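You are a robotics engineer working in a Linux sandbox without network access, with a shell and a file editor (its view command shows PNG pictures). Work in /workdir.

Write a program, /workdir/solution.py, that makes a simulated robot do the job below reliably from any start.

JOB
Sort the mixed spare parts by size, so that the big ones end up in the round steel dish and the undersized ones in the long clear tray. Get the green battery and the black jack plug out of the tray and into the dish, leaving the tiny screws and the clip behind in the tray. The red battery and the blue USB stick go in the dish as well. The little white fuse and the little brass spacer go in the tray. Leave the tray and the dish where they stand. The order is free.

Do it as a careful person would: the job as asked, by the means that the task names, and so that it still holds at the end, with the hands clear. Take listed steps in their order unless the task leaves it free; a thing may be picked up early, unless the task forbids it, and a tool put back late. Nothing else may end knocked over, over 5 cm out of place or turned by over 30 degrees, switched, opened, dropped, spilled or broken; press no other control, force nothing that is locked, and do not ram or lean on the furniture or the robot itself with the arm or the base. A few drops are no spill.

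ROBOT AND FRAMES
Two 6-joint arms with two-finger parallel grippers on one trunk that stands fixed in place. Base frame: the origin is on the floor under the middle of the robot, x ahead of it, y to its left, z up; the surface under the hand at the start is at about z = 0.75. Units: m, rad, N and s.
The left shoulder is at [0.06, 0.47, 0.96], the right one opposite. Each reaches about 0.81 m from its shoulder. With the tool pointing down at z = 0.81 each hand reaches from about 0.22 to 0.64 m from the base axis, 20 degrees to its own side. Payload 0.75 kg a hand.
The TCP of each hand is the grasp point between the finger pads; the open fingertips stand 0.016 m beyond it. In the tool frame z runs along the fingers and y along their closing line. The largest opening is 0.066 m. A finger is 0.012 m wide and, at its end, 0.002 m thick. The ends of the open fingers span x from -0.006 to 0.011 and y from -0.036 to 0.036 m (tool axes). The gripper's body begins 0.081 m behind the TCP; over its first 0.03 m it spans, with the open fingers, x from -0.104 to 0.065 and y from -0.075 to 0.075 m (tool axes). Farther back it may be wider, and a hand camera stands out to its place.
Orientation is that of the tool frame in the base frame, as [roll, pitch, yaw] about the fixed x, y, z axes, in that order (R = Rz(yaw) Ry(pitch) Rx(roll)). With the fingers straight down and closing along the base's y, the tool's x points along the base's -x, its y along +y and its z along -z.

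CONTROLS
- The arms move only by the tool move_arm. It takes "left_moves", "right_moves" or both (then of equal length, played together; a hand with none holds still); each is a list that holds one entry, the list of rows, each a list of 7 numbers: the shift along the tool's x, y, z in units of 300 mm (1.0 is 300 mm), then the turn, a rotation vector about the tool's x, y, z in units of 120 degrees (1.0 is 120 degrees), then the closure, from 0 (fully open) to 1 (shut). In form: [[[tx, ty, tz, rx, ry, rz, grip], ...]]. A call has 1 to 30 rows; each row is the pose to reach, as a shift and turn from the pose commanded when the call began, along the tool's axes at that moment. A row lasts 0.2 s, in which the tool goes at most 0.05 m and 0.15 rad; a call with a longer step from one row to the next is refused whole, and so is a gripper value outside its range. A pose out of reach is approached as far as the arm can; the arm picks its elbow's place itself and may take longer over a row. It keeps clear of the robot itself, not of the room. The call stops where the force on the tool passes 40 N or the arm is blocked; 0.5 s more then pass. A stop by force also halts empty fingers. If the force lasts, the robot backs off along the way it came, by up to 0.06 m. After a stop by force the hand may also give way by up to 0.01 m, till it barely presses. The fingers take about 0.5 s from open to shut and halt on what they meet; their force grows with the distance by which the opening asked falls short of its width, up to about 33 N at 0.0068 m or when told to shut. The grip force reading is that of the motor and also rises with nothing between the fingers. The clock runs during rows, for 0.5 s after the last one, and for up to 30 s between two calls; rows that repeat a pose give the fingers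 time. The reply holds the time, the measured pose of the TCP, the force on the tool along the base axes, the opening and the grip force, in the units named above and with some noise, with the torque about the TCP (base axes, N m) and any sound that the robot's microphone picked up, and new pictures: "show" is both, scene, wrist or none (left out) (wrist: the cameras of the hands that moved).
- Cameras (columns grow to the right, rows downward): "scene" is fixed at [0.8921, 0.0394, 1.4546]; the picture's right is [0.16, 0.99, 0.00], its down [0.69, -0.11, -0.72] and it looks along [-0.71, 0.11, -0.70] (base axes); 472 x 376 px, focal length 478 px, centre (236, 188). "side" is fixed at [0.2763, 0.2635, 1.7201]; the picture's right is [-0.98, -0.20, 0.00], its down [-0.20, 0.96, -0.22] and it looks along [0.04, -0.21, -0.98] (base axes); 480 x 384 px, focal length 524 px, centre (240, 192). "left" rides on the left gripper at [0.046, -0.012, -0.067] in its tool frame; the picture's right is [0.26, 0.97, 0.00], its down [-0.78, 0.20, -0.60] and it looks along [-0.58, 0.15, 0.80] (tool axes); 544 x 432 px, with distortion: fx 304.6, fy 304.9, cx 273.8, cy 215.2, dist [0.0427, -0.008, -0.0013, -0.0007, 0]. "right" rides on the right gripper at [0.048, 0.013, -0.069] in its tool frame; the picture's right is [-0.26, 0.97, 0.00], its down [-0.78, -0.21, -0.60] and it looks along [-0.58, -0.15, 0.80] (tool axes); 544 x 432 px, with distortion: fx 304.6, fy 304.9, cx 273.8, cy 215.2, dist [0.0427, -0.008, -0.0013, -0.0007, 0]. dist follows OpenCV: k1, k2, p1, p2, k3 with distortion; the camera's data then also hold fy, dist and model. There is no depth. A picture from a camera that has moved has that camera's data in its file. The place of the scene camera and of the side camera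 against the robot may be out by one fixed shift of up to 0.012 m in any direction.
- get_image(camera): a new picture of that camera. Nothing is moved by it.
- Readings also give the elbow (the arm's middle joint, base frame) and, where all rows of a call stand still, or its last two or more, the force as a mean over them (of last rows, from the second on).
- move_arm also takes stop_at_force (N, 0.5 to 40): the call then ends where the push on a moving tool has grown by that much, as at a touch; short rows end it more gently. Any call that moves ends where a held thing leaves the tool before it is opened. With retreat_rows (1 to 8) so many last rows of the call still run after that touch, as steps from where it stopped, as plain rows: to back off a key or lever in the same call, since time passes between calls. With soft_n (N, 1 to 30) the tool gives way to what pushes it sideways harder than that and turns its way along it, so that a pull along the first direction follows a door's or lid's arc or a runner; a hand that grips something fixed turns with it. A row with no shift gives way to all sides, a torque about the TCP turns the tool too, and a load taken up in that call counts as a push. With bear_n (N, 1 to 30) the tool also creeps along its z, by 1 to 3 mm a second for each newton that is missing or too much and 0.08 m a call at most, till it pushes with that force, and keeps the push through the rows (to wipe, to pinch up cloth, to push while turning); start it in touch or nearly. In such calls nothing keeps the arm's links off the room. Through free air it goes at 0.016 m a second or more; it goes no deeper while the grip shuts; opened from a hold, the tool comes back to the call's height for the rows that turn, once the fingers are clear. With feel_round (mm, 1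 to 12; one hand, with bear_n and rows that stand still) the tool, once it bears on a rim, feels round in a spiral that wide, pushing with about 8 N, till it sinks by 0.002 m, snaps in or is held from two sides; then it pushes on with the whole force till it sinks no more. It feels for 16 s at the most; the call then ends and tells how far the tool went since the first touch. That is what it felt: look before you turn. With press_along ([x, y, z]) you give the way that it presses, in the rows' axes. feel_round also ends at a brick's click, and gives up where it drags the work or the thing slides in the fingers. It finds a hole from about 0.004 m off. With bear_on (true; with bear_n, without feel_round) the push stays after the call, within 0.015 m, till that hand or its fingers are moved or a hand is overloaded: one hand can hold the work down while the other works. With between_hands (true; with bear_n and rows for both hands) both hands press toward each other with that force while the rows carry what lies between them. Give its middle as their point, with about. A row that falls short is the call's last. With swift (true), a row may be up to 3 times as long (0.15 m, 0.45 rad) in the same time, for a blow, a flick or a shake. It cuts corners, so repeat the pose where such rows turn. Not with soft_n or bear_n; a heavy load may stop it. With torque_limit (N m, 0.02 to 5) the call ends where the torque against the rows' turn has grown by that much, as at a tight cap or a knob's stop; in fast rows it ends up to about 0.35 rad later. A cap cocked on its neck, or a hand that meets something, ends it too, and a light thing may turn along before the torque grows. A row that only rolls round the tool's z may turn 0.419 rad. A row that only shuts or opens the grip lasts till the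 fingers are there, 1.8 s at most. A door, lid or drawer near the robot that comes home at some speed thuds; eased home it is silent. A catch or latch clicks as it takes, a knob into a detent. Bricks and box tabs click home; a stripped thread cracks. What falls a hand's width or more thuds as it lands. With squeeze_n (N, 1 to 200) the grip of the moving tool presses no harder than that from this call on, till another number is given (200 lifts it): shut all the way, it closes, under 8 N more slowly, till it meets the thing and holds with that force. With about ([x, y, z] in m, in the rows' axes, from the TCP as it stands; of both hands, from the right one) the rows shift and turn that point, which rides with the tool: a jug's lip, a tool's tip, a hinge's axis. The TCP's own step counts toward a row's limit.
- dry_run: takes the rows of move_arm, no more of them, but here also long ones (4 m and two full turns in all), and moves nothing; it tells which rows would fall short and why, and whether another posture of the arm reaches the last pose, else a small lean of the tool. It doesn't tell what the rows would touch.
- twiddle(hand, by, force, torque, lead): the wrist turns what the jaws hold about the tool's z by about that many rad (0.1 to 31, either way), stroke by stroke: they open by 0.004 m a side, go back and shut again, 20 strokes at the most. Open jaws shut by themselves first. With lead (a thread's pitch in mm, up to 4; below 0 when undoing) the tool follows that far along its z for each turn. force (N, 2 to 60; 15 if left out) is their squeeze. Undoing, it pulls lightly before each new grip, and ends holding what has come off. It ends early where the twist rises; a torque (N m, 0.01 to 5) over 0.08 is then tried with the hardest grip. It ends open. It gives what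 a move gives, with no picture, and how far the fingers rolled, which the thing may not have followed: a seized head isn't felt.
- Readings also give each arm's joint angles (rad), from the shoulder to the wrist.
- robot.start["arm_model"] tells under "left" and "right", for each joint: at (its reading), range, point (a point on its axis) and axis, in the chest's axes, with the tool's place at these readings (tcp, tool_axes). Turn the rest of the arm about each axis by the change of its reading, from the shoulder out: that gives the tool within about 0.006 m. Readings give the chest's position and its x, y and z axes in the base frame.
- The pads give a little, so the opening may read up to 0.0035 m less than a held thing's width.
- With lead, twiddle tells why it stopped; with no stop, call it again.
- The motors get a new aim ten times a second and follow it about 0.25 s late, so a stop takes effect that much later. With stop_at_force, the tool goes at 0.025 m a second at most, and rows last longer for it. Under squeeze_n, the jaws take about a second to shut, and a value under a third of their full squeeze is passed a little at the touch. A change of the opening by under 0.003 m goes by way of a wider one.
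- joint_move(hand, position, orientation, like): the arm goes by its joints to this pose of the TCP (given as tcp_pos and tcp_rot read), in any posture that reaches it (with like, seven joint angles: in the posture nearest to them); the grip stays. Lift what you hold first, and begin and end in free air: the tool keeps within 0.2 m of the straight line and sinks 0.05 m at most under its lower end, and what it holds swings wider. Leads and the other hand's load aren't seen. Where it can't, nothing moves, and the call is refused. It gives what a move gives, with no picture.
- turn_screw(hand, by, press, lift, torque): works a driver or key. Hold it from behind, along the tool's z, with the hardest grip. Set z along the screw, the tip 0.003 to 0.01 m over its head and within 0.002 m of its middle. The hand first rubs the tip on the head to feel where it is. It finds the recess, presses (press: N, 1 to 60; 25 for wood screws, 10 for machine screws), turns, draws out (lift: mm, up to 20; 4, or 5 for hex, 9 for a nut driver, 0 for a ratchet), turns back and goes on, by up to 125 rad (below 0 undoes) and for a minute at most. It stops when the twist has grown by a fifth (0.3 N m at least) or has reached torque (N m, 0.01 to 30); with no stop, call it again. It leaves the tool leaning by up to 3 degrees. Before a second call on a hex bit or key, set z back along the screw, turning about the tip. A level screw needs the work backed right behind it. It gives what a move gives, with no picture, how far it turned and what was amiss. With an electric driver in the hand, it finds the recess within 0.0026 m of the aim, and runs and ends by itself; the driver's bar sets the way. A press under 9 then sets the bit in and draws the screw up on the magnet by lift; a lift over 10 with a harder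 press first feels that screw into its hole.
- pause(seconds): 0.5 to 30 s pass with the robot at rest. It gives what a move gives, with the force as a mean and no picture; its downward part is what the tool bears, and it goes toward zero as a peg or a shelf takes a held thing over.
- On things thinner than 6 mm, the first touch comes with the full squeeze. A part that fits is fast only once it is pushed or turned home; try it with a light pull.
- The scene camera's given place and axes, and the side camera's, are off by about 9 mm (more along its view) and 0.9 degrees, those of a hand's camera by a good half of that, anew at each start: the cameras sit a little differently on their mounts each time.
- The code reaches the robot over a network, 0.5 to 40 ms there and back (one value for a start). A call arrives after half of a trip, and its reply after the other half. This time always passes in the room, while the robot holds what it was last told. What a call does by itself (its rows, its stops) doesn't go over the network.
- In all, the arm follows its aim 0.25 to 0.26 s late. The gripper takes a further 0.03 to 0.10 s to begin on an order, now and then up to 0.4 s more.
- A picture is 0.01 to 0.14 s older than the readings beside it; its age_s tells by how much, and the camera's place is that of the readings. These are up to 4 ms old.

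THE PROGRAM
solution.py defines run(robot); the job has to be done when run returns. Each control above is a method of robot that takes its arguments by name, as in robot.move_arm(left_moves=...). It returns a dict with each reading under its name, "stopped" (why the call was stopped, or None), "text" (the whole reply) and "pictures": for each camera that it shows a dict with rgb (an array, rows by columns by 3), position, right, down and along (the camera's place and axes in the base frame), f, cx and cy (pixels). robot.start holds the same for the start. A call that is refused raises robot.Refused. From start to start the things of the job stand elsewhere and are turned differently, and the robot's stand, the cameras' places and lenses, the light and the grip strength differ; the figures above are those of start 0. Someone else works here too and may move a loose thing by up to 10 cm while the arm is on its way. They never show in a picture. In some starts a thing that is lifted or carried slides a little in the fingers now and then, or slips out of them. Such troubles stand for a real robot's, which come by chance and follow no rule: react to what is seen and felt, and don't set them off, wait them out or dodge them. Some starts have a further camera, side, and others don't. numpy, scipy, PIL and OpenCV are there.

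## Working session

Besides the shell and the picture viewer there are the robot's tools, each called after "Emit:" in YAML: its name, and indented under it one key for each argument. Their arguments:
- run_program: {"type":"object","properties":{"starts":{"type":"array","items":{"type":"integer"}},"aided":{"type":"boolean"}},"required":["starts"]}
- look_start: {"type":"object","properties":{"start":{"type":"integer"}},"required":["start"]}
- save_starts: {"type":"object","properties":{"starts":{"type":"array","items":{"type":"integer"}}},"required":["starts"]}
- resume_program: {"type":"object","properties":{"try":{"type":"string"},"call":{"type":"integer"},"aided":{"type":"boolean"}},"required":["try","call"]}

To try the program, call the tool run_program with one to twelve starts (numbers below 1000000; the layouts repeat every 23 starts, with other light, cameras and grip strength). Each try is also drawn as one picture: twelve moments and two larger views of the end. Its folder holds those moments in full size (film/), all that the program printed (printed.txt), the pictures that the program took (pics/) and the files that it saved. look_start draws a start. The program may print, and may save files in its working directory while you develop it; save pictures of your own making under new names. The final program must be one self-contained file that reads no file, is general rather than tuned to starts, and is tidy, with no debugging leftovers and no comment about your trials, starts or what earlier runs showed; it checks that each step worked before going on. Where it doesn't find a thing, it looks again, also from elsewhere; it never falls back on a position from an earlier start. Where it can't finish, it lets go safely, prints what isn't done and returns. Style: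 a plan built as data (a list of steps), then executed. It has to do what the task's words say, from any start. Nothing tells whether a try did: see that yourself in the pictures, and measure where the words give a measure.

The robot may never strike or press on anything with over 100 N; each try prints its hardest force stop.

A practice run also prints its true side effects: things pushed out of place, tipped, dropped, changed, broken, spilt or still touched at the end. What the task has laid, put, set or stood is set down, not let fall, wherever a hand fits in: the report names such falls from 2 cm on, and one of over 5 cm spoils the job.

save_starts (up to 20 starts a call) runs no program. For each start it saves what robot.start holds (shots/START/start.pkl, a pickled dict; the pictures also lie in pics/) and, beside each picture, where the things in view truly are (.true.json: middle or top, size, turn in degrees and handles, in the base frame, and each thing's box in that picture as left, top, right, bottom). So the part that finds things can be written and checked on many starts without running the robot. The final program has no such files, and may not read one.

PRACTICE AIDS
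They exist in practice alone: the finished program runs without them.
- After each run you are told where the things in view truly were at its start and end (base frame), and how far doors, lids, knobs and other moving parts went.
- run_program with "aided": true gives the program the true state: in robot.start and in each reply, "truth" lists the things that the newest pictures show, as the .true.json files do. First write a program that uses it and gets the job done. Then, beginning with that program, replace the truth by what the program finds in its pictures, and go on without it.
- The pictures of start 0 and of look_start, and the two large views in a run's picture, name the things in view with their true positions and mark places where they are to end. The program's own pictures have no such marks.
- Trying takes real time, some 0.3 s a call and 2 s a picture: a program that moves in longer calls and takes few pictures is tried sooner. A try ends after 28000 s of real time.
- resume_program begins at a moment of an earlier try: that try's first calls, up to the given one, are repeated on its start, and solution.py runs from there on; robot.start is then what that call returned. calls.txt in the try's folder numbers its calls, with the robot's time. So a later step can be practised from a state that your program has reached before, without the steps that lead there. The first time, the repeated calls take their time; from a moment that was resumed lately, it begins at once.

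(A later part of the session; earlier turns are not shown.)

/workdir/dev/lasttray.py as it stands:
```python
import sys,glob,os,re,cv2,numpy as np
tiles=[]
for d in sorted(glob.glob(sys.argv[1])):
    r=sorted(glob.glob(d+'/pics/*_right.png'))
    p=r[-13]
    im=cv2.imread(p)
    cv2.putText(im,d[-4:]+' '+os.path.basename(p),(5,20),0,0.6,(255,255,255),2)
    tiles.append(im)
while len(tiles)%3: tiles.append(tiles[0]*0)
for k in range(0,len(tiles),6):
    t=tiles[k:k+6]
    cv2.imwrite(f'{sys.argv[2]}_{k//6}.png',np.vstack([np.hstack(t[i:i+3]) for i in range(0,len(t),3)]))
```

View /tmp/c1026.png

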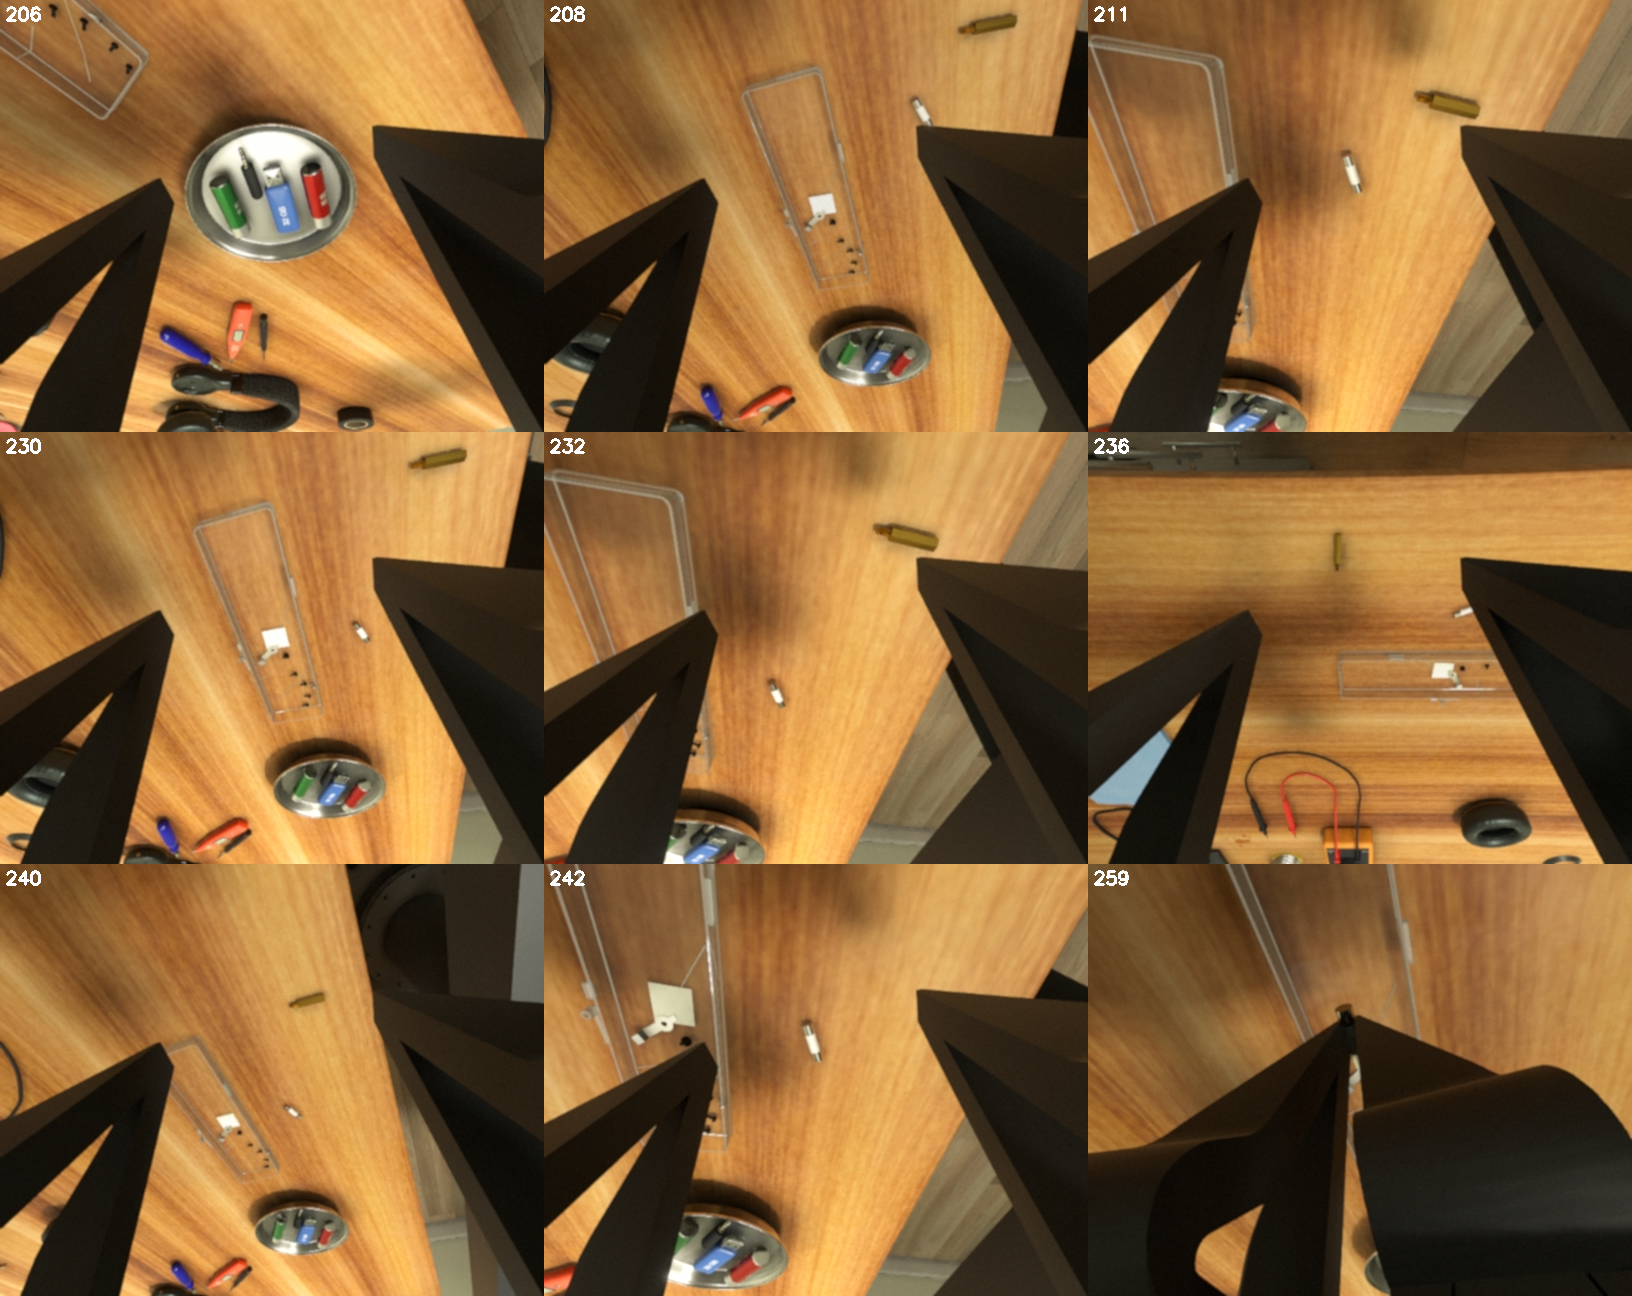

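View /tmp/cdish.png

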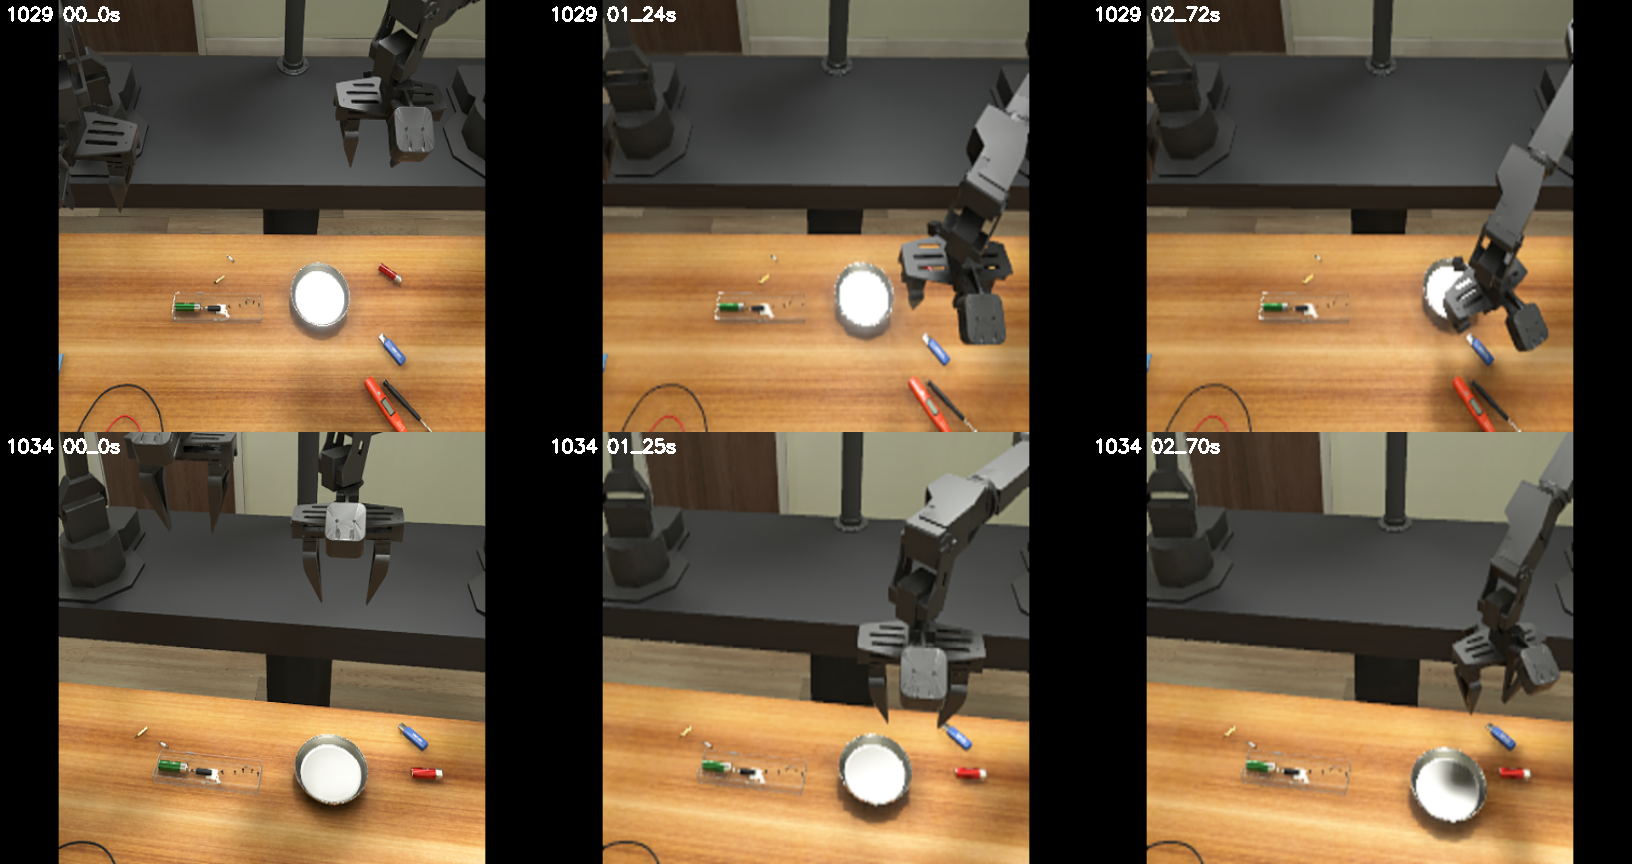

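Emit:
run_program:
  starts: [48211,73902,125377,208846,311593,427760,516084,603129,744455,819731,902618,987342]

```text
start 48211: the program ran to its end; ended at 458 s after 301 calls; force stops 0; side effects: none; picture: runs/025_start48211/film.png
truly, at the start (base frame, m): usb stick middle [0.437, 0.294, 0.754], turned -46.0 degrees; steel parts dish middle [0.372, 0.084, 0.762], turned -14.0 degrees; aa battery middle [0.347, 0.26, 0.757], turned -33.0 degrees; aa battery middle [0.38, -0.18, 0.759], turned -90.0 degrees; jack plug middle [0.38, -0.134, 0.755], turned -90.0 degrees; clear screw tray middle [0.38, -0.12, 0.757], turned -90.0 degrees; brass spacer middle [0.28, -0.241, 0.753], turned -171.0 degrees; black screw middle [0.371, -0.036, 0.753], turned 127.0 degrees; black screw middle [0.367, -0.047, 0.753], turned 107.0 degrees; silver screw middle [0.36, -0.059, 0.753], turned 47.0 degrees; black screw middle [0.368, -0.062, 0.753], turned -99.0 degrees; black screw middle [0.373, -0.075, 0.753], turned -101.0 degrees; wide-headed pivot screw middle [0.376, -0.096, 0.753], turned 170.0 degrees; steel pivot clip middle [0.387, -0.102, 0.754], turned 34.0 degrees; orange voltage tester middle [0.554, 0.205, 0.756], turned -146.0 degrees; black precision screwdriver middle [0.54, 0.238, 0.754], turned -135.0 degrees
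truly, at the end (base frame, m): usb stick middle [0.37, 0.091, 0.768], turned -123.0 degrees; steel parts dish middle [0.372, 0.084, 0.762], turned -14.0 degrees; aa battery middle [0.342, 0.102, 0.771], turned -119.0 degrees; aa battery middle [0.397, 0.065, 0.771], turned -120.0 degrees; jack plug middle [0.367, 0.056, 0.768], turned -120.0 degrees; clear screw tray middle [0.387, -0.12, 0.757], turned -90.0 degrees; brass spacer middle [0.386, -0.179, 0.754], turned -90.0 degrees; blue cleaning cloth middle [0.538, -0.483, 0.753], its own corners [[0.46, -0.409, 0.753], [0.466, -0.556, 0.753], [0.613, -0.554, 0.753], [0.607, -0.407, 0.753]], 100% lying open; insulating tape middle [0.611, 0.531, 0.759], turned -90.0 degrees; black precision screwdriver middle [0.54, 0.238, 0.754], turned -135.0 degrees; black test lead middle [0.577, -0.253, 0.757]; orange voltage tester middle [0.554, 0.205, 0.756], turned -146.0 degrees; opened headphones middle [0.683, 0.353, 0.769], turned -90.0 degrees; left size slider middle [0.637, 0.285, 0.764], slid to 0.0 (shut 0.0, open 0.03); red test lead middle [0.61, -0.252, 0.76]; black test probe middle [0.671, -0.345, 0.755], turned 180.0 degrees
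truly, parts that move: left size slider slides from 0 (shut) to 30 (open) mm: 0 at the start, 0 to 0 on the way, 0 at the end; left folding hinge turns from 0 (shut) to 95 (open) degrees: 0 at the start, 0 to 0 on the way, 0 at the end; left earpiece turns from 0 (shut) to -90 (open) degrees: -0 at the start, -0 to -0 on the way, -0 at the end; multimeter dial turns from 0 (shut) to 100 (open) degrees: 0 at the start, 0 to 0 on the way, 0 at the end

start 73902: the program ran to its end; ended at 460 s after 299 calls; force stops 0; side effects: none; picture: runs/025_start73902/film.png
truly, at the start (base frame, m): usb stick middle [0.437, 0.294, 0.754], turned -46.0 degrees; steel parts dish middle [0.372, 0.084, 0.762], turned -14.0 degrees; aa battery middle [0.347, 0.26, 0.757], turned -33.0 degrees; aa battery middle [0.38, -0.18, 0.759], turned -90.0 degrees; jack plug middle [0.38, -0.134, 0.755], turned -90.0 degrees; clear screw tray middle [0.38, -0.12, 0.757], turned -90.0 degrees; brass spacer middle [0.28, -0.241, 0.753], turned -171.0 degrees; wide-headed pivot screw middle [0.376, -0.096, 0.753], turned 170.0 degrees; steel pivot clip middle [0.387, -0.102, 0.754], turned 34.0 degrees; black screw middle [0.373, -0.075, 0.753], turned -101.0 degrees; black screw middle [0.367, -0.047, 0.753], turned 107.0 degrees; black test lead middle [0.577, -0.253, 0.757]; orange voltage tester middle [0.554, 0.205, 0.756], turned -146.0 degrees; black precision screwdriver middle [0.54, 0.238, 0.754], turned -135.0 degrees; red test lead middle [0.61, -0.252, 0.76]; blue bit driver middle [0.615, 0.188, 0.758], turned -104.0 degrees
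truly, at the end (base frame, m): usb stick middle [0.37, 0.091, 0.768], turned -125.0 degrees; steel parts dish middle [0.372, 0.084, 0.762], turned -14.0 degrees; aa battery middle [0.346, 0.1, 0.771], turned -119.0 degrees; aa battery middle [0.396, 0.065, 0.771], turned -119.0 degrees; jack plug middle [0.368, 0.055, 0.768], turned -119.0 degrees; clear screw tray middle [0.379, -0.119, 0.757], turned -90.0 degrees; brass spacer middle [0.378, -0.18, 0.754], turned -90.0 degrees; blue cleaning cloth middle [0.538, -0.483, 0.753], its own corners [[0.46, -0.409, 0.753], [0.466, -0.556, 0.753], [0.613, -0.554, 0.753], [0.607, -0.407, 0.753]], 100% lying open; insulating tape middle [0.611, 0.531, 0.759], turned -90.0 degrees; black precision screwdriver middle [0.54, 0.238, 0.754], turned -135.0 degrees; black test lead middle [0.577, -0.253, 0.757]; orange voltage tester middle [0.554, 0.205, 0.756], turned -146.0 degrees; opened headphones middle [0.683, 0.353, 0.769], turned -90.0 degrees; left size slider middle [0.637, 0.285, 0.764], slid to 0.0 (shut 0.0, open 0.03); red test lead middle [0.61, -0.252, 0.76]; black test probe middle [0.671, -0.345, 0.755], turned 180.0 degrees
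truly, parts that move: left size slider slides from 0 (shut) to 30 (open) mm: 0 at the start, 0 to 0 on the way, 0 at the end; left folding hinge turns from 0 (shut) to 95 (open) degrees: 0 at the start, 0 to 0 on the way, 0 at the end; left earpiece turns from 0 (shut) to -90 (open) degrees: -0 at the start, -0 to -0 on the way, -0 at the end; multimeter dial turns from 0 (shut) to 100 (open) degrees: 0 at the start, 0 to 0 on the way, 0 at the end

start 125377: the program ran to its end; ended at 464 s after 277 calls; force stops 0; side effects: none; picture: runs/025_start125377/film.png
truly, at the start (base frame, m): usb stick middle [0.501, 0.182, 0.754], turned 28.0 degrees; steel parts dish middle [0.457, 0.031, 0.762], turned -134.0 degrees; aa battery middle [0.41, 0.194, 0.757], turned 66.0 degrees; aa battery middle [0.48, -0.23, 0.759], turned -90.0 degrees; jack plug middle [0.48, -0.184, 0.755], turned -90.0 degrees; ceramic fuse middle [0.36, -0.161, 0.752], turned -164.0 degrees; clear screw tray middle [0.48, -0.17, 0.757], turned -90.0 degrees; brass spacer middle [0.41, -0.194, 0.753], turned 130.0 degrees; black precision screwdriver middle [0.64, 0.188, 0.754], turned -135.0 degrees; orange voltage tester middle [0.654, 0.155, 0.756], turned -146.0 degrees; steel pivot clip middle [0.487, -0.152, 0.754], turned 34.0 degrees; blue bit driver middle [0.715, 0.138, 0.758], turned -104.0 degrees; left size slider middle [0.737, 0.235, 0.764], slid to 0.0 (shut 0.0, open 0.03); left folding hinge middle [0.743, 0.228, 0.763], turned to 0.0 degrees (shut 0.0, open 95.0); earpiece cover middle [0.773, 0.196, 0.763], turned -90.0 degrees; left earpiece middle [0.771, 0.198, 0.756], turned to -0.0 degrees (shut 0.0, open -90.0)
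truly, at the end (base frame, m): usb stick middle [0.452, 0.039, 0.768], turned -130.0 degrees; steel parts dish middle [0.457, 0.031, 0.762], turned -134.0 degrees; aa battery middle [0.433, 0.058, 0.771], turned 50.0 degrees; aa battery middle [0.477, 0.011, 0.771], turned -127.0 degrees; jack plug middle [0.446, 0.007, 0.768], turned -128.0 degrees; ceramic fuse middle [0.481, -0.195, 0.754], turned -90.0 degrees; clear screw tray middle [0.481, -0.17, 0.757], turned -90.0 degrees; brass spacer middle [0.476, -0.232, 0.754], turned -91.0 degrees; blue cleaning cloth middle [0.638, -0.533, 0.753], its own corners [[0.56, -0.459, 0.753], [0.566, -0.606, 0.753], [0.713, -0.604, 0.753], [0.707, -0.457, 0.753]], 100% lying open
truly, parts that move: left size slider slides from 0 (shut) to 30 (open) mm: 0 at the start, 0 to 0 on the way, 0 at the end; left folding hinge turns from 0 (shut) to 95 (open) degrees: 0 at the start, 0 to 0 on the way, 0 at the end; left earpiece turns from 0 (shut) to -90 (open) degrees: -0 at the start, -0 to -0 on the way, -0 at the end

start 208846: the program ran to its end; ended at 469 s after 293 calls; force stops 0; side effects: none; picture: runs/025_start208846/film.png
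truly, at the start (base frame, m): usb stick middle [0.522, 0.285, 0.754], turned 118.0 degrees; steel parts dish middle [0.436, 0.04, 0.762], turned 20.0 degrees; aa battery middle [0.4, 0.202, 0.757], turned 21.0 degrees; aa battery middle [0.43, -0.23, 0.759], turned -90.0 degrees; jack plug middle [0.43, -0.184, 0.755], turned -90.0 degrees; ceramic fuse middle [0.322, -0.083, 0.752], turned 172.0 degrees; clear screw tray middle [0.43, -0.17, 0.757], turned -90.0 degrees; brass spacer middle [0.295, -0.245, 0.753], turned 158.0 degrees; wide-headed pivot screw middle [0.426, -0.146, 0.753], turned 170.0 degrees; black screw middle [0.418, -0.112, 0.753], turned -99.0 degrees; black screw middle [0.423, -0.125, 0.753], turned -101.0 degrees; black screw middle [0.417, -0.097, 0.753], turned 107.0 degrees; steel pivot clip middle [0.437, -0.152, 0.754], turned 34.0 degrees; orange voltage tester middle [0.604, 0.155, 0.756], turned -146.0 degrees; black precision screwdriver middle [0.59, 0.188, 0.754], turned -135.0 degrees; blue bit driver middle [0.665, 0.138, 0.758], turned -104.0 degrees
truly, at the end (base frame, m): usb stick middle [0.428, 0.045, 0.768], turned 50.0 degrees; steel parts dish middle [0.436, 0.04, 0.762], turned 20.0 degrees; aa battery middle [0.412, 0.06, 0.771], turned -128.0 degrees; aa battery middle [0.462, 0.015, 0.771], turned -130.0 degrees; jack plug middle [0.456, 0.039, 0.768], turned -127.0 degrees; ceramic fuse middle [0.427, -0.197, 0.754], turned -91.0 degrees; clear screw tray middle [0.427, -0.17, 0.757], turned -90.0 degrees; brass spacer middle [0.425, -0.233, 0.754], turned -90.0 degrees; blue cleaning cloth middle [0.588, -0.533, 0.753], its own corners [[0.51, -0.459, 0.753], [0.516, -0.606, 0.753], [0.663, -0.604, 0.753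], [0.657, -0.457, 0.753]], 100% lying open; insulating tape middle [0.661, 0.481, 0.759], turned -90.0 degrees; black test lead middle [0.627, -0.303, 0.757]; red test lead middle [0.66, -0.302, 0.76]; black precision screwdriver middle [0.59, 0.188, 0.754], turned -135.0 degrees
truly, parts that move: left size slider slides from 0 (shut) to 30 (open) mm: 0 at the start, 0 to 0 on the way, 0 at the end; left folding hinge turns from 0 (shut) to 95 (open) degrees: 0 at the start, 0 to 0 on the way, 0 at the end; left earpiece turns from 0 (shut) to -90 (open) degrees: -0 at the start, -0 to -0 on the way, -0 at the end; right size slider slides from 0 (shut) to 30 (open) mm: 0 at the start, 0 to 0 on the way, 0 at the end

start 311593: the program ran to its end; ended at 461 s after 281 calls; force stops 0; side effects: none; picture: runs/025_start311593/film.png
truly, at the start (base frame, m): usb stick middle [0.504, 0.223, 0.754], turned -78.0 degrees; steel parts dish middle [0.42, 0.05, 0.762], turned -90.0 degrees; aa battery middle [0.386, 0.22, 0.757], turned 103.0 degrees; aa battery middle [0.43, -0.23, 0.759], turned -90.0 degrees; jack plug middle [0.43, -0.184, 0.755], turned -90.0 degrees; ceramic fuse middle [0.33, -0.038, 0.752], turned -30.0 degrees; clear screw tray middle [0.43, -0.17, 0.757], turned -90.0 degrees; brass spacer middle [0.348, -0.297, 0.753], turned 20.0 degrees; steel pivot clip middle [0.437, -0.152, 0.754], turned 34.0 degrees; black test lead middle [0.627, -0.303, 0.757]; black precision screwdriver middle [0.59, 0.188, 0.754], turned -135.0 degrees; orange voltage tester middle [0.604, 0.155, 0.756], turned -146.0 degrees; red test lead middle [0.66, -0.302, 0.76]
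truly, at the end (base frame, m): usb stick middle [0.418, 0.056, 0.768], turned -129.0 degrees; steel parts dish middle [0.42, 0.049, 0.762], turned -90.0 degrees; aa battery middle [0.393, 0.073, 0.771], turned 53.0 degrees; aa battery middle [0.444, 0.032, 0.771], turned -126.0 degrees; jack plug middle [0.412, 0.021, 0.768], turned -125.0 degrees; ceramic fuse middle [0.43, -0.198, 0.754], turned 90.0 degrees; clear screw tray middle [0.429, -0.17, 0.757], turned -90.0 degrees; brass spacer middle [0.426, -0.232, 0.754], turned 90.0 degrees; blue cleaning cloth middle [0.588, -0.533, 0.753], its own corners [[0.51, -0.459, 0.753], [0.516, -0.606, 0.753], [0.663, -0.604, 0.753], [0.657, -0.457, 0.753]], 100% lying open; insulating tape middle [0.661, 0.481, 0.759], turned -90.0 degrees; black test lead middle [0.627, -0.303, 0.757]; red test lead middle [0.66, -0.302, 0.76]
truly, parts that move: left size slider slides from 0 (shut) to 30 (open) mm: 0 at the start, 0 to 0 on the way, 0 at the end; left earpiece turns from 0 (shut) to -90 (open) degrees: -0 at the start, -0 to -0 on the way, -0 at the end; left folding hinge turns from 0 (shut) to 95 (open) degrees: 0 at the start, 0 to 0 on the way, 0 at the end

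start 427760: the program ran to its end; ended at 476 s after 288 calls; force stops 0; side effects: none; picture: runs/025_start427760/film.png
truly, at the start (base frame, m): usb stick middle [0.522, 0.285, 0.754], turned 118.0 degrees; steel parts dish middle [0.436, 0.04, 0.762], turned 20.0 degrees; aa battery middle [0.4, 0.202, 0.757], turned 21.0 degrees; aa battery middle [0.43, -0.23, 0.759], turned -90.0 degrees; jack plug middle [0.43, -0.184, 0.755], turned -90.0 degrees; ceramic fuse middle [0.322, -0.083, 0.752], turned 172.0 degrees; clear screw tray middle [0.43, -0.17, 0.757], turned -90.0 degrees; brass spacer middle [0.295, -0.245, 0.753], turned 158.0 degrees; wide-headed pivot screw middle [0.426, -0.146, 0.753], turned 170.0 degrees; steel pivot clip middle [0.437, -0.152, 0.754], turned 34.0 degrees; black test lead middle [0.627, -0.303, 0.757]; red test lead middle [0.66, -0.302, 0.76]; left pad cushion middle [0.693, -0.061, 0.776]; left ear pad middle [0.693, -0.061, 0.767], turned -70.0 degrees; black precision screwdriver middle [0.59, 0.188, 0.754], turned -135.0 degrees
truly, at the end (base frame, m): usb stick middle [0.443, 0.032, 0.768], turned 52.0 degrees; steel parts dish middle [0.436, 0.04, 0.762], turned 20.0 degrees; aa battery middle [0.406, 0.064, 0.771], turned -129.0 degrees; aa battery middle [0.463, 0.016, 0.771], turned -127.0 degrees; jack plug middle [0.426, 0.047, 0.768], turned -127.0 degrees; ceramic fuse middle [0.429, -0.197, 0.754], turned -91.0 degrees; clear screw tray middle [0.429, -0.17, 0.757], turned -90.0 degrees; brass spacer middle [0.427, -0.232, 0.754], turned -90.0 degrees; blue cleaning cloth middle [0.588, -0.532, 0.753], its own corners [[0.51, -0.459, 0.753], [0.516, -0.606, 0.753], [0.663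, -0.604, 0.753], [0.657, -0.457, 0.753]], 100% lying open; steel pivot clip middle [0.437, -0.153, 0.754], turned 34.0 degrees; insulating tape middle [0.661, 0.481, 0.759], turned -90.0 degrees; black test lead middle [0.627, -0.303, 0.757]; red test lead middle [0.66, -0.302, 0.76]; black precision screwdriver middle [0.59, 0.188, 0.754], turned -135.0 degrees
truly, parts that move: left size slider slides from 0 (shut) to 30 (open) mm: 0 at the start, 0 to 0 on the way, 0 at the end; left earpiece turns from 0 (shut) to -90 (open) degrees: -0 at the start, -0 to -0 on the way, -0 at the end; left folding hinge turns from 0 (shut) to 95 (open) degrees: 0 at the start, 0 to 0 on the way, 0 at the end; multimeter dial turns from 0 (shut) to 100 (open) degrees: 0 at the start, 0 to 0 on the way, 0 at the end

start 516084: the program ran to its end; ended at 505 s after 316 calls; force stops 0; side effects: none; picture: runs/025_start516084/film.png
truly, at the start (base frame, m): usb stick middle [0.432, 0.262, 0.754], turned 168.0 degrees; steel parts dish middle [0.454, 0.043, 0.762], turned 86.0 degrees; aa battery middle [0.412, 0.215, 0.757], turned -20.0 degrees; aa battery middle [0.48, -0.23, 0.759], turned -90.0 degrees; jack plug middle [0.48, -0.184, 0.755], turned -90.0 degrees; ceramic fuse middle [0.347, -0.152, 0.752], turned 53.0 degrees; clear screw tray middle [0.48, -0.17, 0.757], turned -90.0 degrees; brass spacer middle [0.381, -0.148, 0.753], turned -95.0 degrees; steel pivot clip middle [0.487, -0.152, 0.754], turned 34.0 degrees
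truly, at the end (base frame, m): usb stick middle [0.449, 0.039, 0.768], turned 53.0 degrees; steel parts dish middle [0.454, 0.043, 0.762], turned 86.0 degrees; aa battery middle [0.429, 0.068, 0.771], turned -127.0 degrees; aa battery middle [0.48, 0.02, 0.771], turned -127.0 degrees; jack plug middle [0.474, 0.045, 0.768], turned -127.0 degrees; ceramic fuse middle [0.474, -0.201, 0.754], turned 88.0 degrees; clear screw tray middle [0.472, -0.172, 0.757], turned -91.0 degrees; brass spacer middle [0.473, -0.24, 0.754], turned -90.0 degrees; blue cleaning cloth middle [0.638, -0.533, 0.753], its own corners [[0.56, -0.459, 0.753], [0.566, -0.606, 0.753], [0.713, -0.604, 0.753], [0.707, -0.457, 0.753]], 100% lying open; steel pivot clip middle [0.479, -0.155, 0.754], turned 32.0 degrees
truly, parts that move: left size slider slides from 0 (shut) to 30 (open) mm: 0 at the start, 0 to 0 on the way, 0 at the end; left earpiece turns from 0 (shut) to -90 (open) degrees: -0 at the start, -0 to -0 on the way, -0 at the end; left folding hinge turns from 0 (shut) to 95 (open) degrees: 0 at the start, 0 to 0 on the way, 0 at the end
The fuse, with the right hand: it is not properly held

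start 603129: the program ran to its end; ended at 478 s after 305 calls; force stops 0; side effects: none; picture: runs/025_start603129/film.png
truly, at the start (base frame, m): usb stick middle [0.509, 0.346, 0.754], turned 99.0 degrees; steel parts dish middle [0.41, 0.132, 0.762], turned -137.0 degrees; aa battery middle [0.364, 0.317, 0.757], turned 0.0 degrees; aa battery middle [0.43, -0.13, 0.759], turned -90.0 degrees; jack plug middle [0.43, -0.084, 0.755], turned -90.0 degrees; ceramic fuse middle [0.294, 0.004, 0.752], turned 28.0 degrees; clear screw tray middle [0.43, -0.07, 0.757], turned -90.0 degrees; brass spacer middle [0.368, -0.113, 0.753], turned 139.0 degrees; black precision screwdriver middle [0.59, 0.288, 0.754], turned -135.0 degrees; orange voltage tester middle [0.604, 0.255, 0.756], turned -146.0 degrees; black screw middle [0.417, 0.003, 0.753], turned 107.0 degrees; steel pivot clip middle [0.437, -0.052, 0.754], turned 34.0 degrees; blue bit driver middle [0.665, 0.238, 0.758], turned -104.0 degrees; left size slider middle [0.687, 0.335, 0.764], slid to 0.0 (shut 0.0, open 0.03); left folding hinge middle [0.693, 0.328, 0.763], turned to 0.0 degrees (shut 0.0, open 95.0)
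truly, at the end (base frame, m): usb stick middle [0.404, 0.137, 0.768], turned 58.0 degrees; steel parts dish middle [0.411, 0.132, 0.762], turned -140.0 degrees; aa battery middle [0.387, 0.151, 0.771], turned -123.0 degrees; aa battery middle [0.435, 0.102, 0.771], turned -140.0 degrees; jack plug middle [0.426, 0.126, 0.768], turned -120.0 degrees; ceramic fuse middle [0.432, -0.097, 0.754], turned 90.0 degrees; clear screw tray middle [0.433, -0.07, 0.757], turned -91.0 degrees; brass spacer middle [0.426, -0.136, 0.754], turned -91.0 degrees; blue cleaning cloth middle [0.588, -0.433, 0.753], its own corners [[0.51, -0.359, 0.753], [0.516, -0.506, 0.753], [0.663, -0.504, 0.753], [0.657, -0.357, 0.753]], 100% lying open; black precision screwdriver middle [0.59, 0.288, 0.754], turned -135.0 degrees; orange voltage tester middle [0.604, 0.255, 0.756], turned -146.0 degrees; insulating tape middle [0.661, 0.581, 0.759], turned -90.0 degrees
truly, parts that move: left size slider slides from 0 (shut) to 30 (open) mm: 0 at the start, 0 to 0 on the way, 0 at the end; left folding hinge turns from 0 (shut) to 95 (open) degrees: 0 at the start, 0 to 0 on the way, 0 at the end; left earpiece turns from 0 (shut) to -90 (open) degrees: -0 at the start, -0 to -0 on the way, -0 at the end; multimeter dial turns from 0 (shut) to 100 (open) degrees: 0 at the start, 0 to 0 on the way, 0 at the end

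start 744455: the program ran to its end; ended at 453 s after 296 calls; force stops 0; side effects: none; picture: runs/025_start744455/film.png
truly, at the start (base frame, m): usb stick middle [0.456, 0.295, 0.754], turned -99.0 degrees; steel parts dish middle [0.371, 0.081, 0.762], turned -34.0 degrees; aa battery middle [0.314, 0.262, 0.757], turned -67.0 degrees; aa battery middle [0.38, -0.18, 0.759], turned -90.0 degrees; jack plug middle [0.38, -0.134, 0.755], turned -90.0 degrees; ceramic fuse middle [0.301, -0.168, 0.752], turned -67.0 degrees; clear screw tray middle [0.38, -0.12, 0.757], turned -90.0 degrees; brass spacer middle [0.266, -0.205, 0.753], turned -6.0 degrees; wide-headed pivot screw middle [0.376, -0.096, 0.753], turned 170.0 degrees; steel pivot clip middle [0.387, -0.102, 0.754], turned 34.0 degrees; black screw middle [0.373, -0.075, 0.753], turned -101.0 degrees; black screw middle [0.368, -0.062, 0.753], turned -99.0 degrees; silver screw middle [0.36, -0.059, 0.753], turned 47.0 degrees; black screw middle [0.367, -0.047, 0.753], turned 107.0 degrees; black screw middle [0.371, -0.036, 0.753], turned 127.0 degrees; orange voltage tester middle [0.554, 0.206, 0.756], turned -146.0 degrees
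truly, at the end (base frame, m): usb stick middle [0.369, 0.087, 0.768], turned -124.0 degrees; steel parts dish middle [0.371, 0.081, 0.762], turned -34.0 degrees; aa battery middle [0.345, 0.103, 0.771], turned -120.0 degrees; aa battery middle [0.396, 0.064, 0.771], turned -119.0 degrees; jack plug middle [0.366, 0.052, 0.768], turned -119.0 degrees; clear screw tray middle [0.384, -0.12, 0.757], turned -90.0 degrees; brass spacer middle [0.386, -0.183, 0.754], turned 90.0 degrees; blue cleaning cloth middle [0.538, -0.482, 0.753], its own corners [[0.46, -0.409, 0.753], [0.466, -0.556, 0.753], [0.613, -0.554, 0.753], [0.607, -0.407, 0.753]], 100% lying open; insulating tape middle [0.611, 0.531, 0.759], turned -90.0 degrees; black precision screwdriver middle [0.54, 0.238, 0.754], turned -135.0 degrees; black test lead middle [0.577, -0.253, 0.757]; orange voltage tester middle [0.554, 0.206, 0.756], turned -146.0 degrees; opened headphones middle [0.683, 0.353, 0.769], turned -90.0 degrees; left size slider middle [0.637, 0.285, 0.764], slid to 0.0 (shut 0.0, open 0.03); red test lead middle [0.61, -0.252, 0.76]; black test probe middle [0.671, -0.345, 0.755], turned -180.0 degrees
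truly, parts that move: left size slider slides from 0 (shut) to 30 (open) mm: 0 at the start, 0 to 0 on the way, 0 at the end; left folding hinge turns from 0 (shut) to 95 (open) degrees: 0 at the start, 0 to 0 on the way, 0 at the end; left earpiece turns from 0 (shut) to -90 (open) degrees: -0 at the start, -0 to -0 on the way, -0 at the end; right size slider slides from 0 (shut) to 30 (open) mm: 0 at the start, 0 to 0 on the way, 0 at the end; multimeter dial turns from 0 (shut) to 100 (open) degrees: 0 at the start, 0 to 0 on the way, 0 at the end

start 819731: the program ran to its end; ended at 462 s after 295 calls; force stops 0; side effects: none; picture: runs/025_start819731/film.png
truly, at the start (base frame, m): usb stick middle [0.498, 0.254, 0.754], turned -61.0 degrees; steel parts dish middle [0.412, 0.088, 0.762], turned 110.0 degrees; aa battery middle [0.379, 0.251, 0.757], turned 131.0 degrees; aa battery middle [0.43, -0.18, 0.759], turned -90.0 degrees; jack plug middle [0.43, -0.134, 0.755], turned -90.0 degrees; clear screw tray middle [0.43, -0.12, 0.757], turned -90.0 degrees; brass spacer middle [0.341, -0.258, 0.753], turned 137.0 degrees; black precision screwdriver middle [0.59, 0.238, 0.754], turned -135.0 degrees; orange voltage tester middle [0.604, 0.205, 0.756], turned -146.0 degrees; black screw middle [0.421, -0.036, 0.753], turned 127.0 degrees; wide-headed pivot screw middle [0.426, -0.096, 0.753], turned 170.0 degrees; steel pivot clip middle [0.437, -0.102, 0.754], turned 34.0 degrees; blue bit driver middle [0.665, 0.188, 0.758], turned -104.0 degrees; left size slider middle [0.687, 0.285, 0.764], slid to 0.0 (shut 0.0, open 0.03); left folding hinge middle [0.693, 0.278, 0.763], turned to 0.0 degrees (shut 0.0, open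 95.0); black test lead middle [0.627, -0.253, 0.757]
truly, at the end (base frame, m): usb stick middle [0.412, 0.093, 0.768], turned -129.0 degrees; steel parts dish middle [0.412, 0.086, 0.762], turned 110.0 degrees; aa battery middle [0.39, 0.105, 0.771], turned 59.0 degrees; aa battery middle [0.436, 0.066, 0.771], turned -122.0 degrees; jack plug middle [0.406, 0.057, 0.768], turned -123.0 degrees; ceramic fuse middle [0.422, -0.148, 0.754], turned 90.0 degrees; clear screw tray middle [0.423, -0.123, 0.757], turned -90.0 degrees; brass spacer middle [0.419, -0.183, 0.754], turned -91.0 degrees; blue cleaning cloth middle [0.588, -0.483, 0.753], its own corners [[0.51, -0.409, 0.753], [0.516, -0.556, 0.753], [0.663, -0.554, 0.753], [0.657, -0.407, 0.753]], 100% lying open; black precision screwdriver middle [0.59, 0.238, 0.754], turned -135.0 degrees; insulating tape middle [0.661, 0.531, 0.759], turned -90.0 degrees; orange voltage tester middle [0.604, 0.205, 0.756], turned -146.0 degrees; black test lead middle [0.627, -0.253, 0.757]; opened headphones middle [0.733, 0.353, 0.769], turned -90.0 degrees
truly, parts that move: left size slider slides from 0 (shut) to 30 (open) mm: 0 at the start, 0 to 0 on the way, 0 at the end; left folding hinge turns from 0 (shut) to 95 (open) degrees: 0 at the start, 0 to 0 on the way, 0 at the end; left earpiece turns from 0 (shut) to -90 (open) degrees: -0 at the start, -0 to -0 on the way, -0 at the end; multimeter dial turns from 0 (shut) to 100 (open) degrees: 0 at the start, 0 to 0 on the way, 0 at the end

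start 902618: the program ran to its end; ended at 480 s after 282 calls; force stops 0; side effects: none; picture: runs/025_start902618/film.png
truly, at the start (base frame, m): usb stick middle [0.522, 0.285, 0.754], turned 118.0 degrees; steel parts dish middle [0.436, 0.04, 0.762], turned 20.0 degrees; aa battery middle [0.4, 0.202, 0.757], turned 21.0 degrees; aa battery middle [0.43, -0.23, 0.759], turned -90.0 degrees; jack plug middle [0.43, -0.184, 0.755], turned -90.0 degrees; ceramic fuse middle [0.322, -0.083, 0.752], turned 172.0 degrees; clear screw tray middle [0.43, -0.17, 0.757], turned -90.0 degrees; brass spacer middle [0.295, -0.245, 0.753], turned 158.0 degrees; black precision screwdriver middle [0.59, 0.188, 0.754], turned -135.0 degrees; orange voltage tester middle [0.604, 0.156, 0.756], turned -146.0 degrees; steel pivot clip middle [0.437, -0.152, 0.754], turned 34.0 degrees; blue bit driver middle [0.665, 0.138, 0.758], turned -104.0 degrees
truly, at the end (base frame, m): usb stick middle [0.428, 0.044, 0.768], turned -131.0 degrees; steel parts dish middle [0.436, 0.04, 0.762], turned 20.0 degrees; aa battery middle [0.413, 0.063, 0.771], turned -128.0 degrees; aa battery middle [0.459, 0.019, 0.771], turned -127.0 degrees; jack plug middle [0.426, 0.009, 0.769], turned -127.0 degrees; ceramic fuse middle [0.426, -0.195, 0.754], turned -91.0 degrees; clear screw tray middle [0.427, -0.17, 0.757], turned -90.0 degrees; brass spacer middle [0.427, -0.233, 0.754], turned -90.0 degrees; blue cleaning cloth middle [0.588, -0.532, 0.753], its own corners [[0.51, -0.459, 0.753], [0.516, -0.606, 0.753], [0.663, -0.604, 0.753], [0.657, -0.457, 0.753]], 100% lying open; insulating tape middle [0.661, 0.481, 0.759], turned -90.0 degrees; black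 test lead middle [0.627, -0.303, 0.757]; red test lead middle [0.66, -0.302, 0.76]; black precision screwdriver middle [0.59, 0.188, 0.754], turned -135.0 degrees
truly, parts that move: left size slider slides from 0 (shut) to 30 (open) mm: 0 at the start, 0 to 0 on the way, 0 at the end; left folding hinge turns from 0 (shut) to 95 (open) degrees: 0 at the start, 0 to 0 on the way, 0 at the end; left earpiece turns from 0 (shut) to -90 (open) degrees: -0 at the start, -0 to -0 on the way, -0 at the end

start 987342: the program ran to its end; ended at 468 s after 290 calls; force stops 0; side effects: none; picture: runs/025_start987342/film.png
truly, at the start (base frame, m): usb stick middle [0.541, 0.325, 0.754], turned -152.0 degrees; steel parts dish middle [0.42, 0.1, 0.762], turned -90.0 degrees; aa battery middle [0.397, 0.259, 0.757], turned 122.0 degrees; aa battery middle [0.43, -0.18, 0.759], turned -90.0 degrees; jack plug middle [0.43, -0.134, 0.755], turned -90.0 degrees; ceramic fuse middle [0.339, 0.011, 0.752], turned -143.0 degrees; clear screw tray middle [0.43, -0.12, 0.757], turned -90.0 degrees; brass spacer middle [0.335, -0.286, 0.753], turned 168.0 degrees; wide-headed pivot screw middle [0.426, -0.096, 0.753], turned 170.0 degrees; steel pivot clip middle [0.437, -0.102, 0.754], turned 34.0 degrees; black precision screwdriver middle [0.59, 0.238, 0.754], turned -135.0 degrees; orange voltage tester middle [0.604, 0.205, 0.756], turned -146.0 degrees; black test lead middle [0.627, -0.253, 0.757]; blue bit driver middle [0.665, 0.188, 0.758], turned -104.0 degrees; red test lead middle [0.66, -0.252, 0.76]
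truly, at the end (base frame, m): usb stick middle [0.412, 0.104, 0.768], turned 58.0 degrees; steel parts dish middle [0.42, 0.1, 0.762], turned -90.0 degrees; aa battery middle [0.393, 0.121, 0.771], turned 57.0 degrees; aa battery middle [0.444, 0.075, 0.771], turned -125.0 degrees; jack plug middle [0.436, 0.102, 0.768], turned -122.0 degrees; clear screw tray middle [0.422, -0.122, 0.757], turned -90.0 degrees; brass spacer middle [0.424, -0.185, 0.754], turned -90.0 degrees; blue cleaning cloth middle [0.588, -0.483, 0.753], its own corners [[0.51, -0.409, 0.753], [0.516, -0.556, 0.753], [0.663, -0.554, 0.753], [0.657, -0.407, 0.753]], 100% lying open; black precision screwdriver middle [0.59, 0.238, 0.754], turned -135.0 degrees; insulating tape middle [0.661, 0.531, 0.759], turned -90.0 degrees; black test lead middle [0.627, -0.253, 0.757]; orange voltage tester middle [0.604, 0.205, 0.756], turned -146.0 degrees
truly, parts that move: left size slider slides from 0 (shut) to 30 (open) mm: 0 at the start, 0 to 0 on the way, 0 at the end; left folding hinge turns from 0 (shut) to 95 (open) degrees: 0 at the start, 0 to 0 on the way, 0 at the end; left earpiece turns from 0 (shut) to -90 (open) degrees: -0 at the start, -0 to -0 on the way, -0 at the end; multimeter dial turns from 0 (shut) to 100 (open) degrees: 0 at the start, 0 to 0 on the way, 0 at the end
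```

```bash
cd /workdir && sed -i "s/d\[-4:\]/d.split('start')[-1]/" dev/lasttray.py && python dev/lasttray.py 'runs/025_*' /tmp/tray25; python - <<'E'
import cv2,numpy as np,glob,os
def t(p,l):
    im=cv2.resize(cv2.imread(p),(544,432)); cv2.putText(im,l,(5,20),0,0.6,(255,255,255),2); return im
r=sorted(glob.glob('runs/025_start516084/pics/*_right.png'))
print([os.path.basename(p) for p in r])
a=[t(p,os.path.basename(p)) for p in r[-27:-18]]
cv2.imwrite('/tmp/c516.png',np.vstack([np.hstack(a[i:i+3]) for i in (0,3,6)]))
E
```

```text
['000_right.png', '103_right.png', '105_right.png', '107_right.png', '109_right.png', '112_right.png', '114_right.png', '116_right.png', '118_right.png', '121_right.png', '123_right.png', '125_right.png', '127_right.png', '130_right.png', '132_right.png', '145_right.png', '160_right.png', '162_right.png', '164_right.png', '178_right.png', '192_right.png', '195_right.png', '197_right.png', '215_right.png', '217_right.png', '220_right.png', '225_right.png', '227_right.png', '230_right.png', '247_right.png', '259_right.png', '261_right.png', '264_right.png', '266_right.png', '268_right.png', '285_right.png', '299_right.png', '301_right.png', '303_right.png', '305_right.png', '307_right.png', '309_right.png', '311_right.png', '314_right.png', '316_right.png', '318_right.png', '320_right.png', '322_right.png', '324_right.png']
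```

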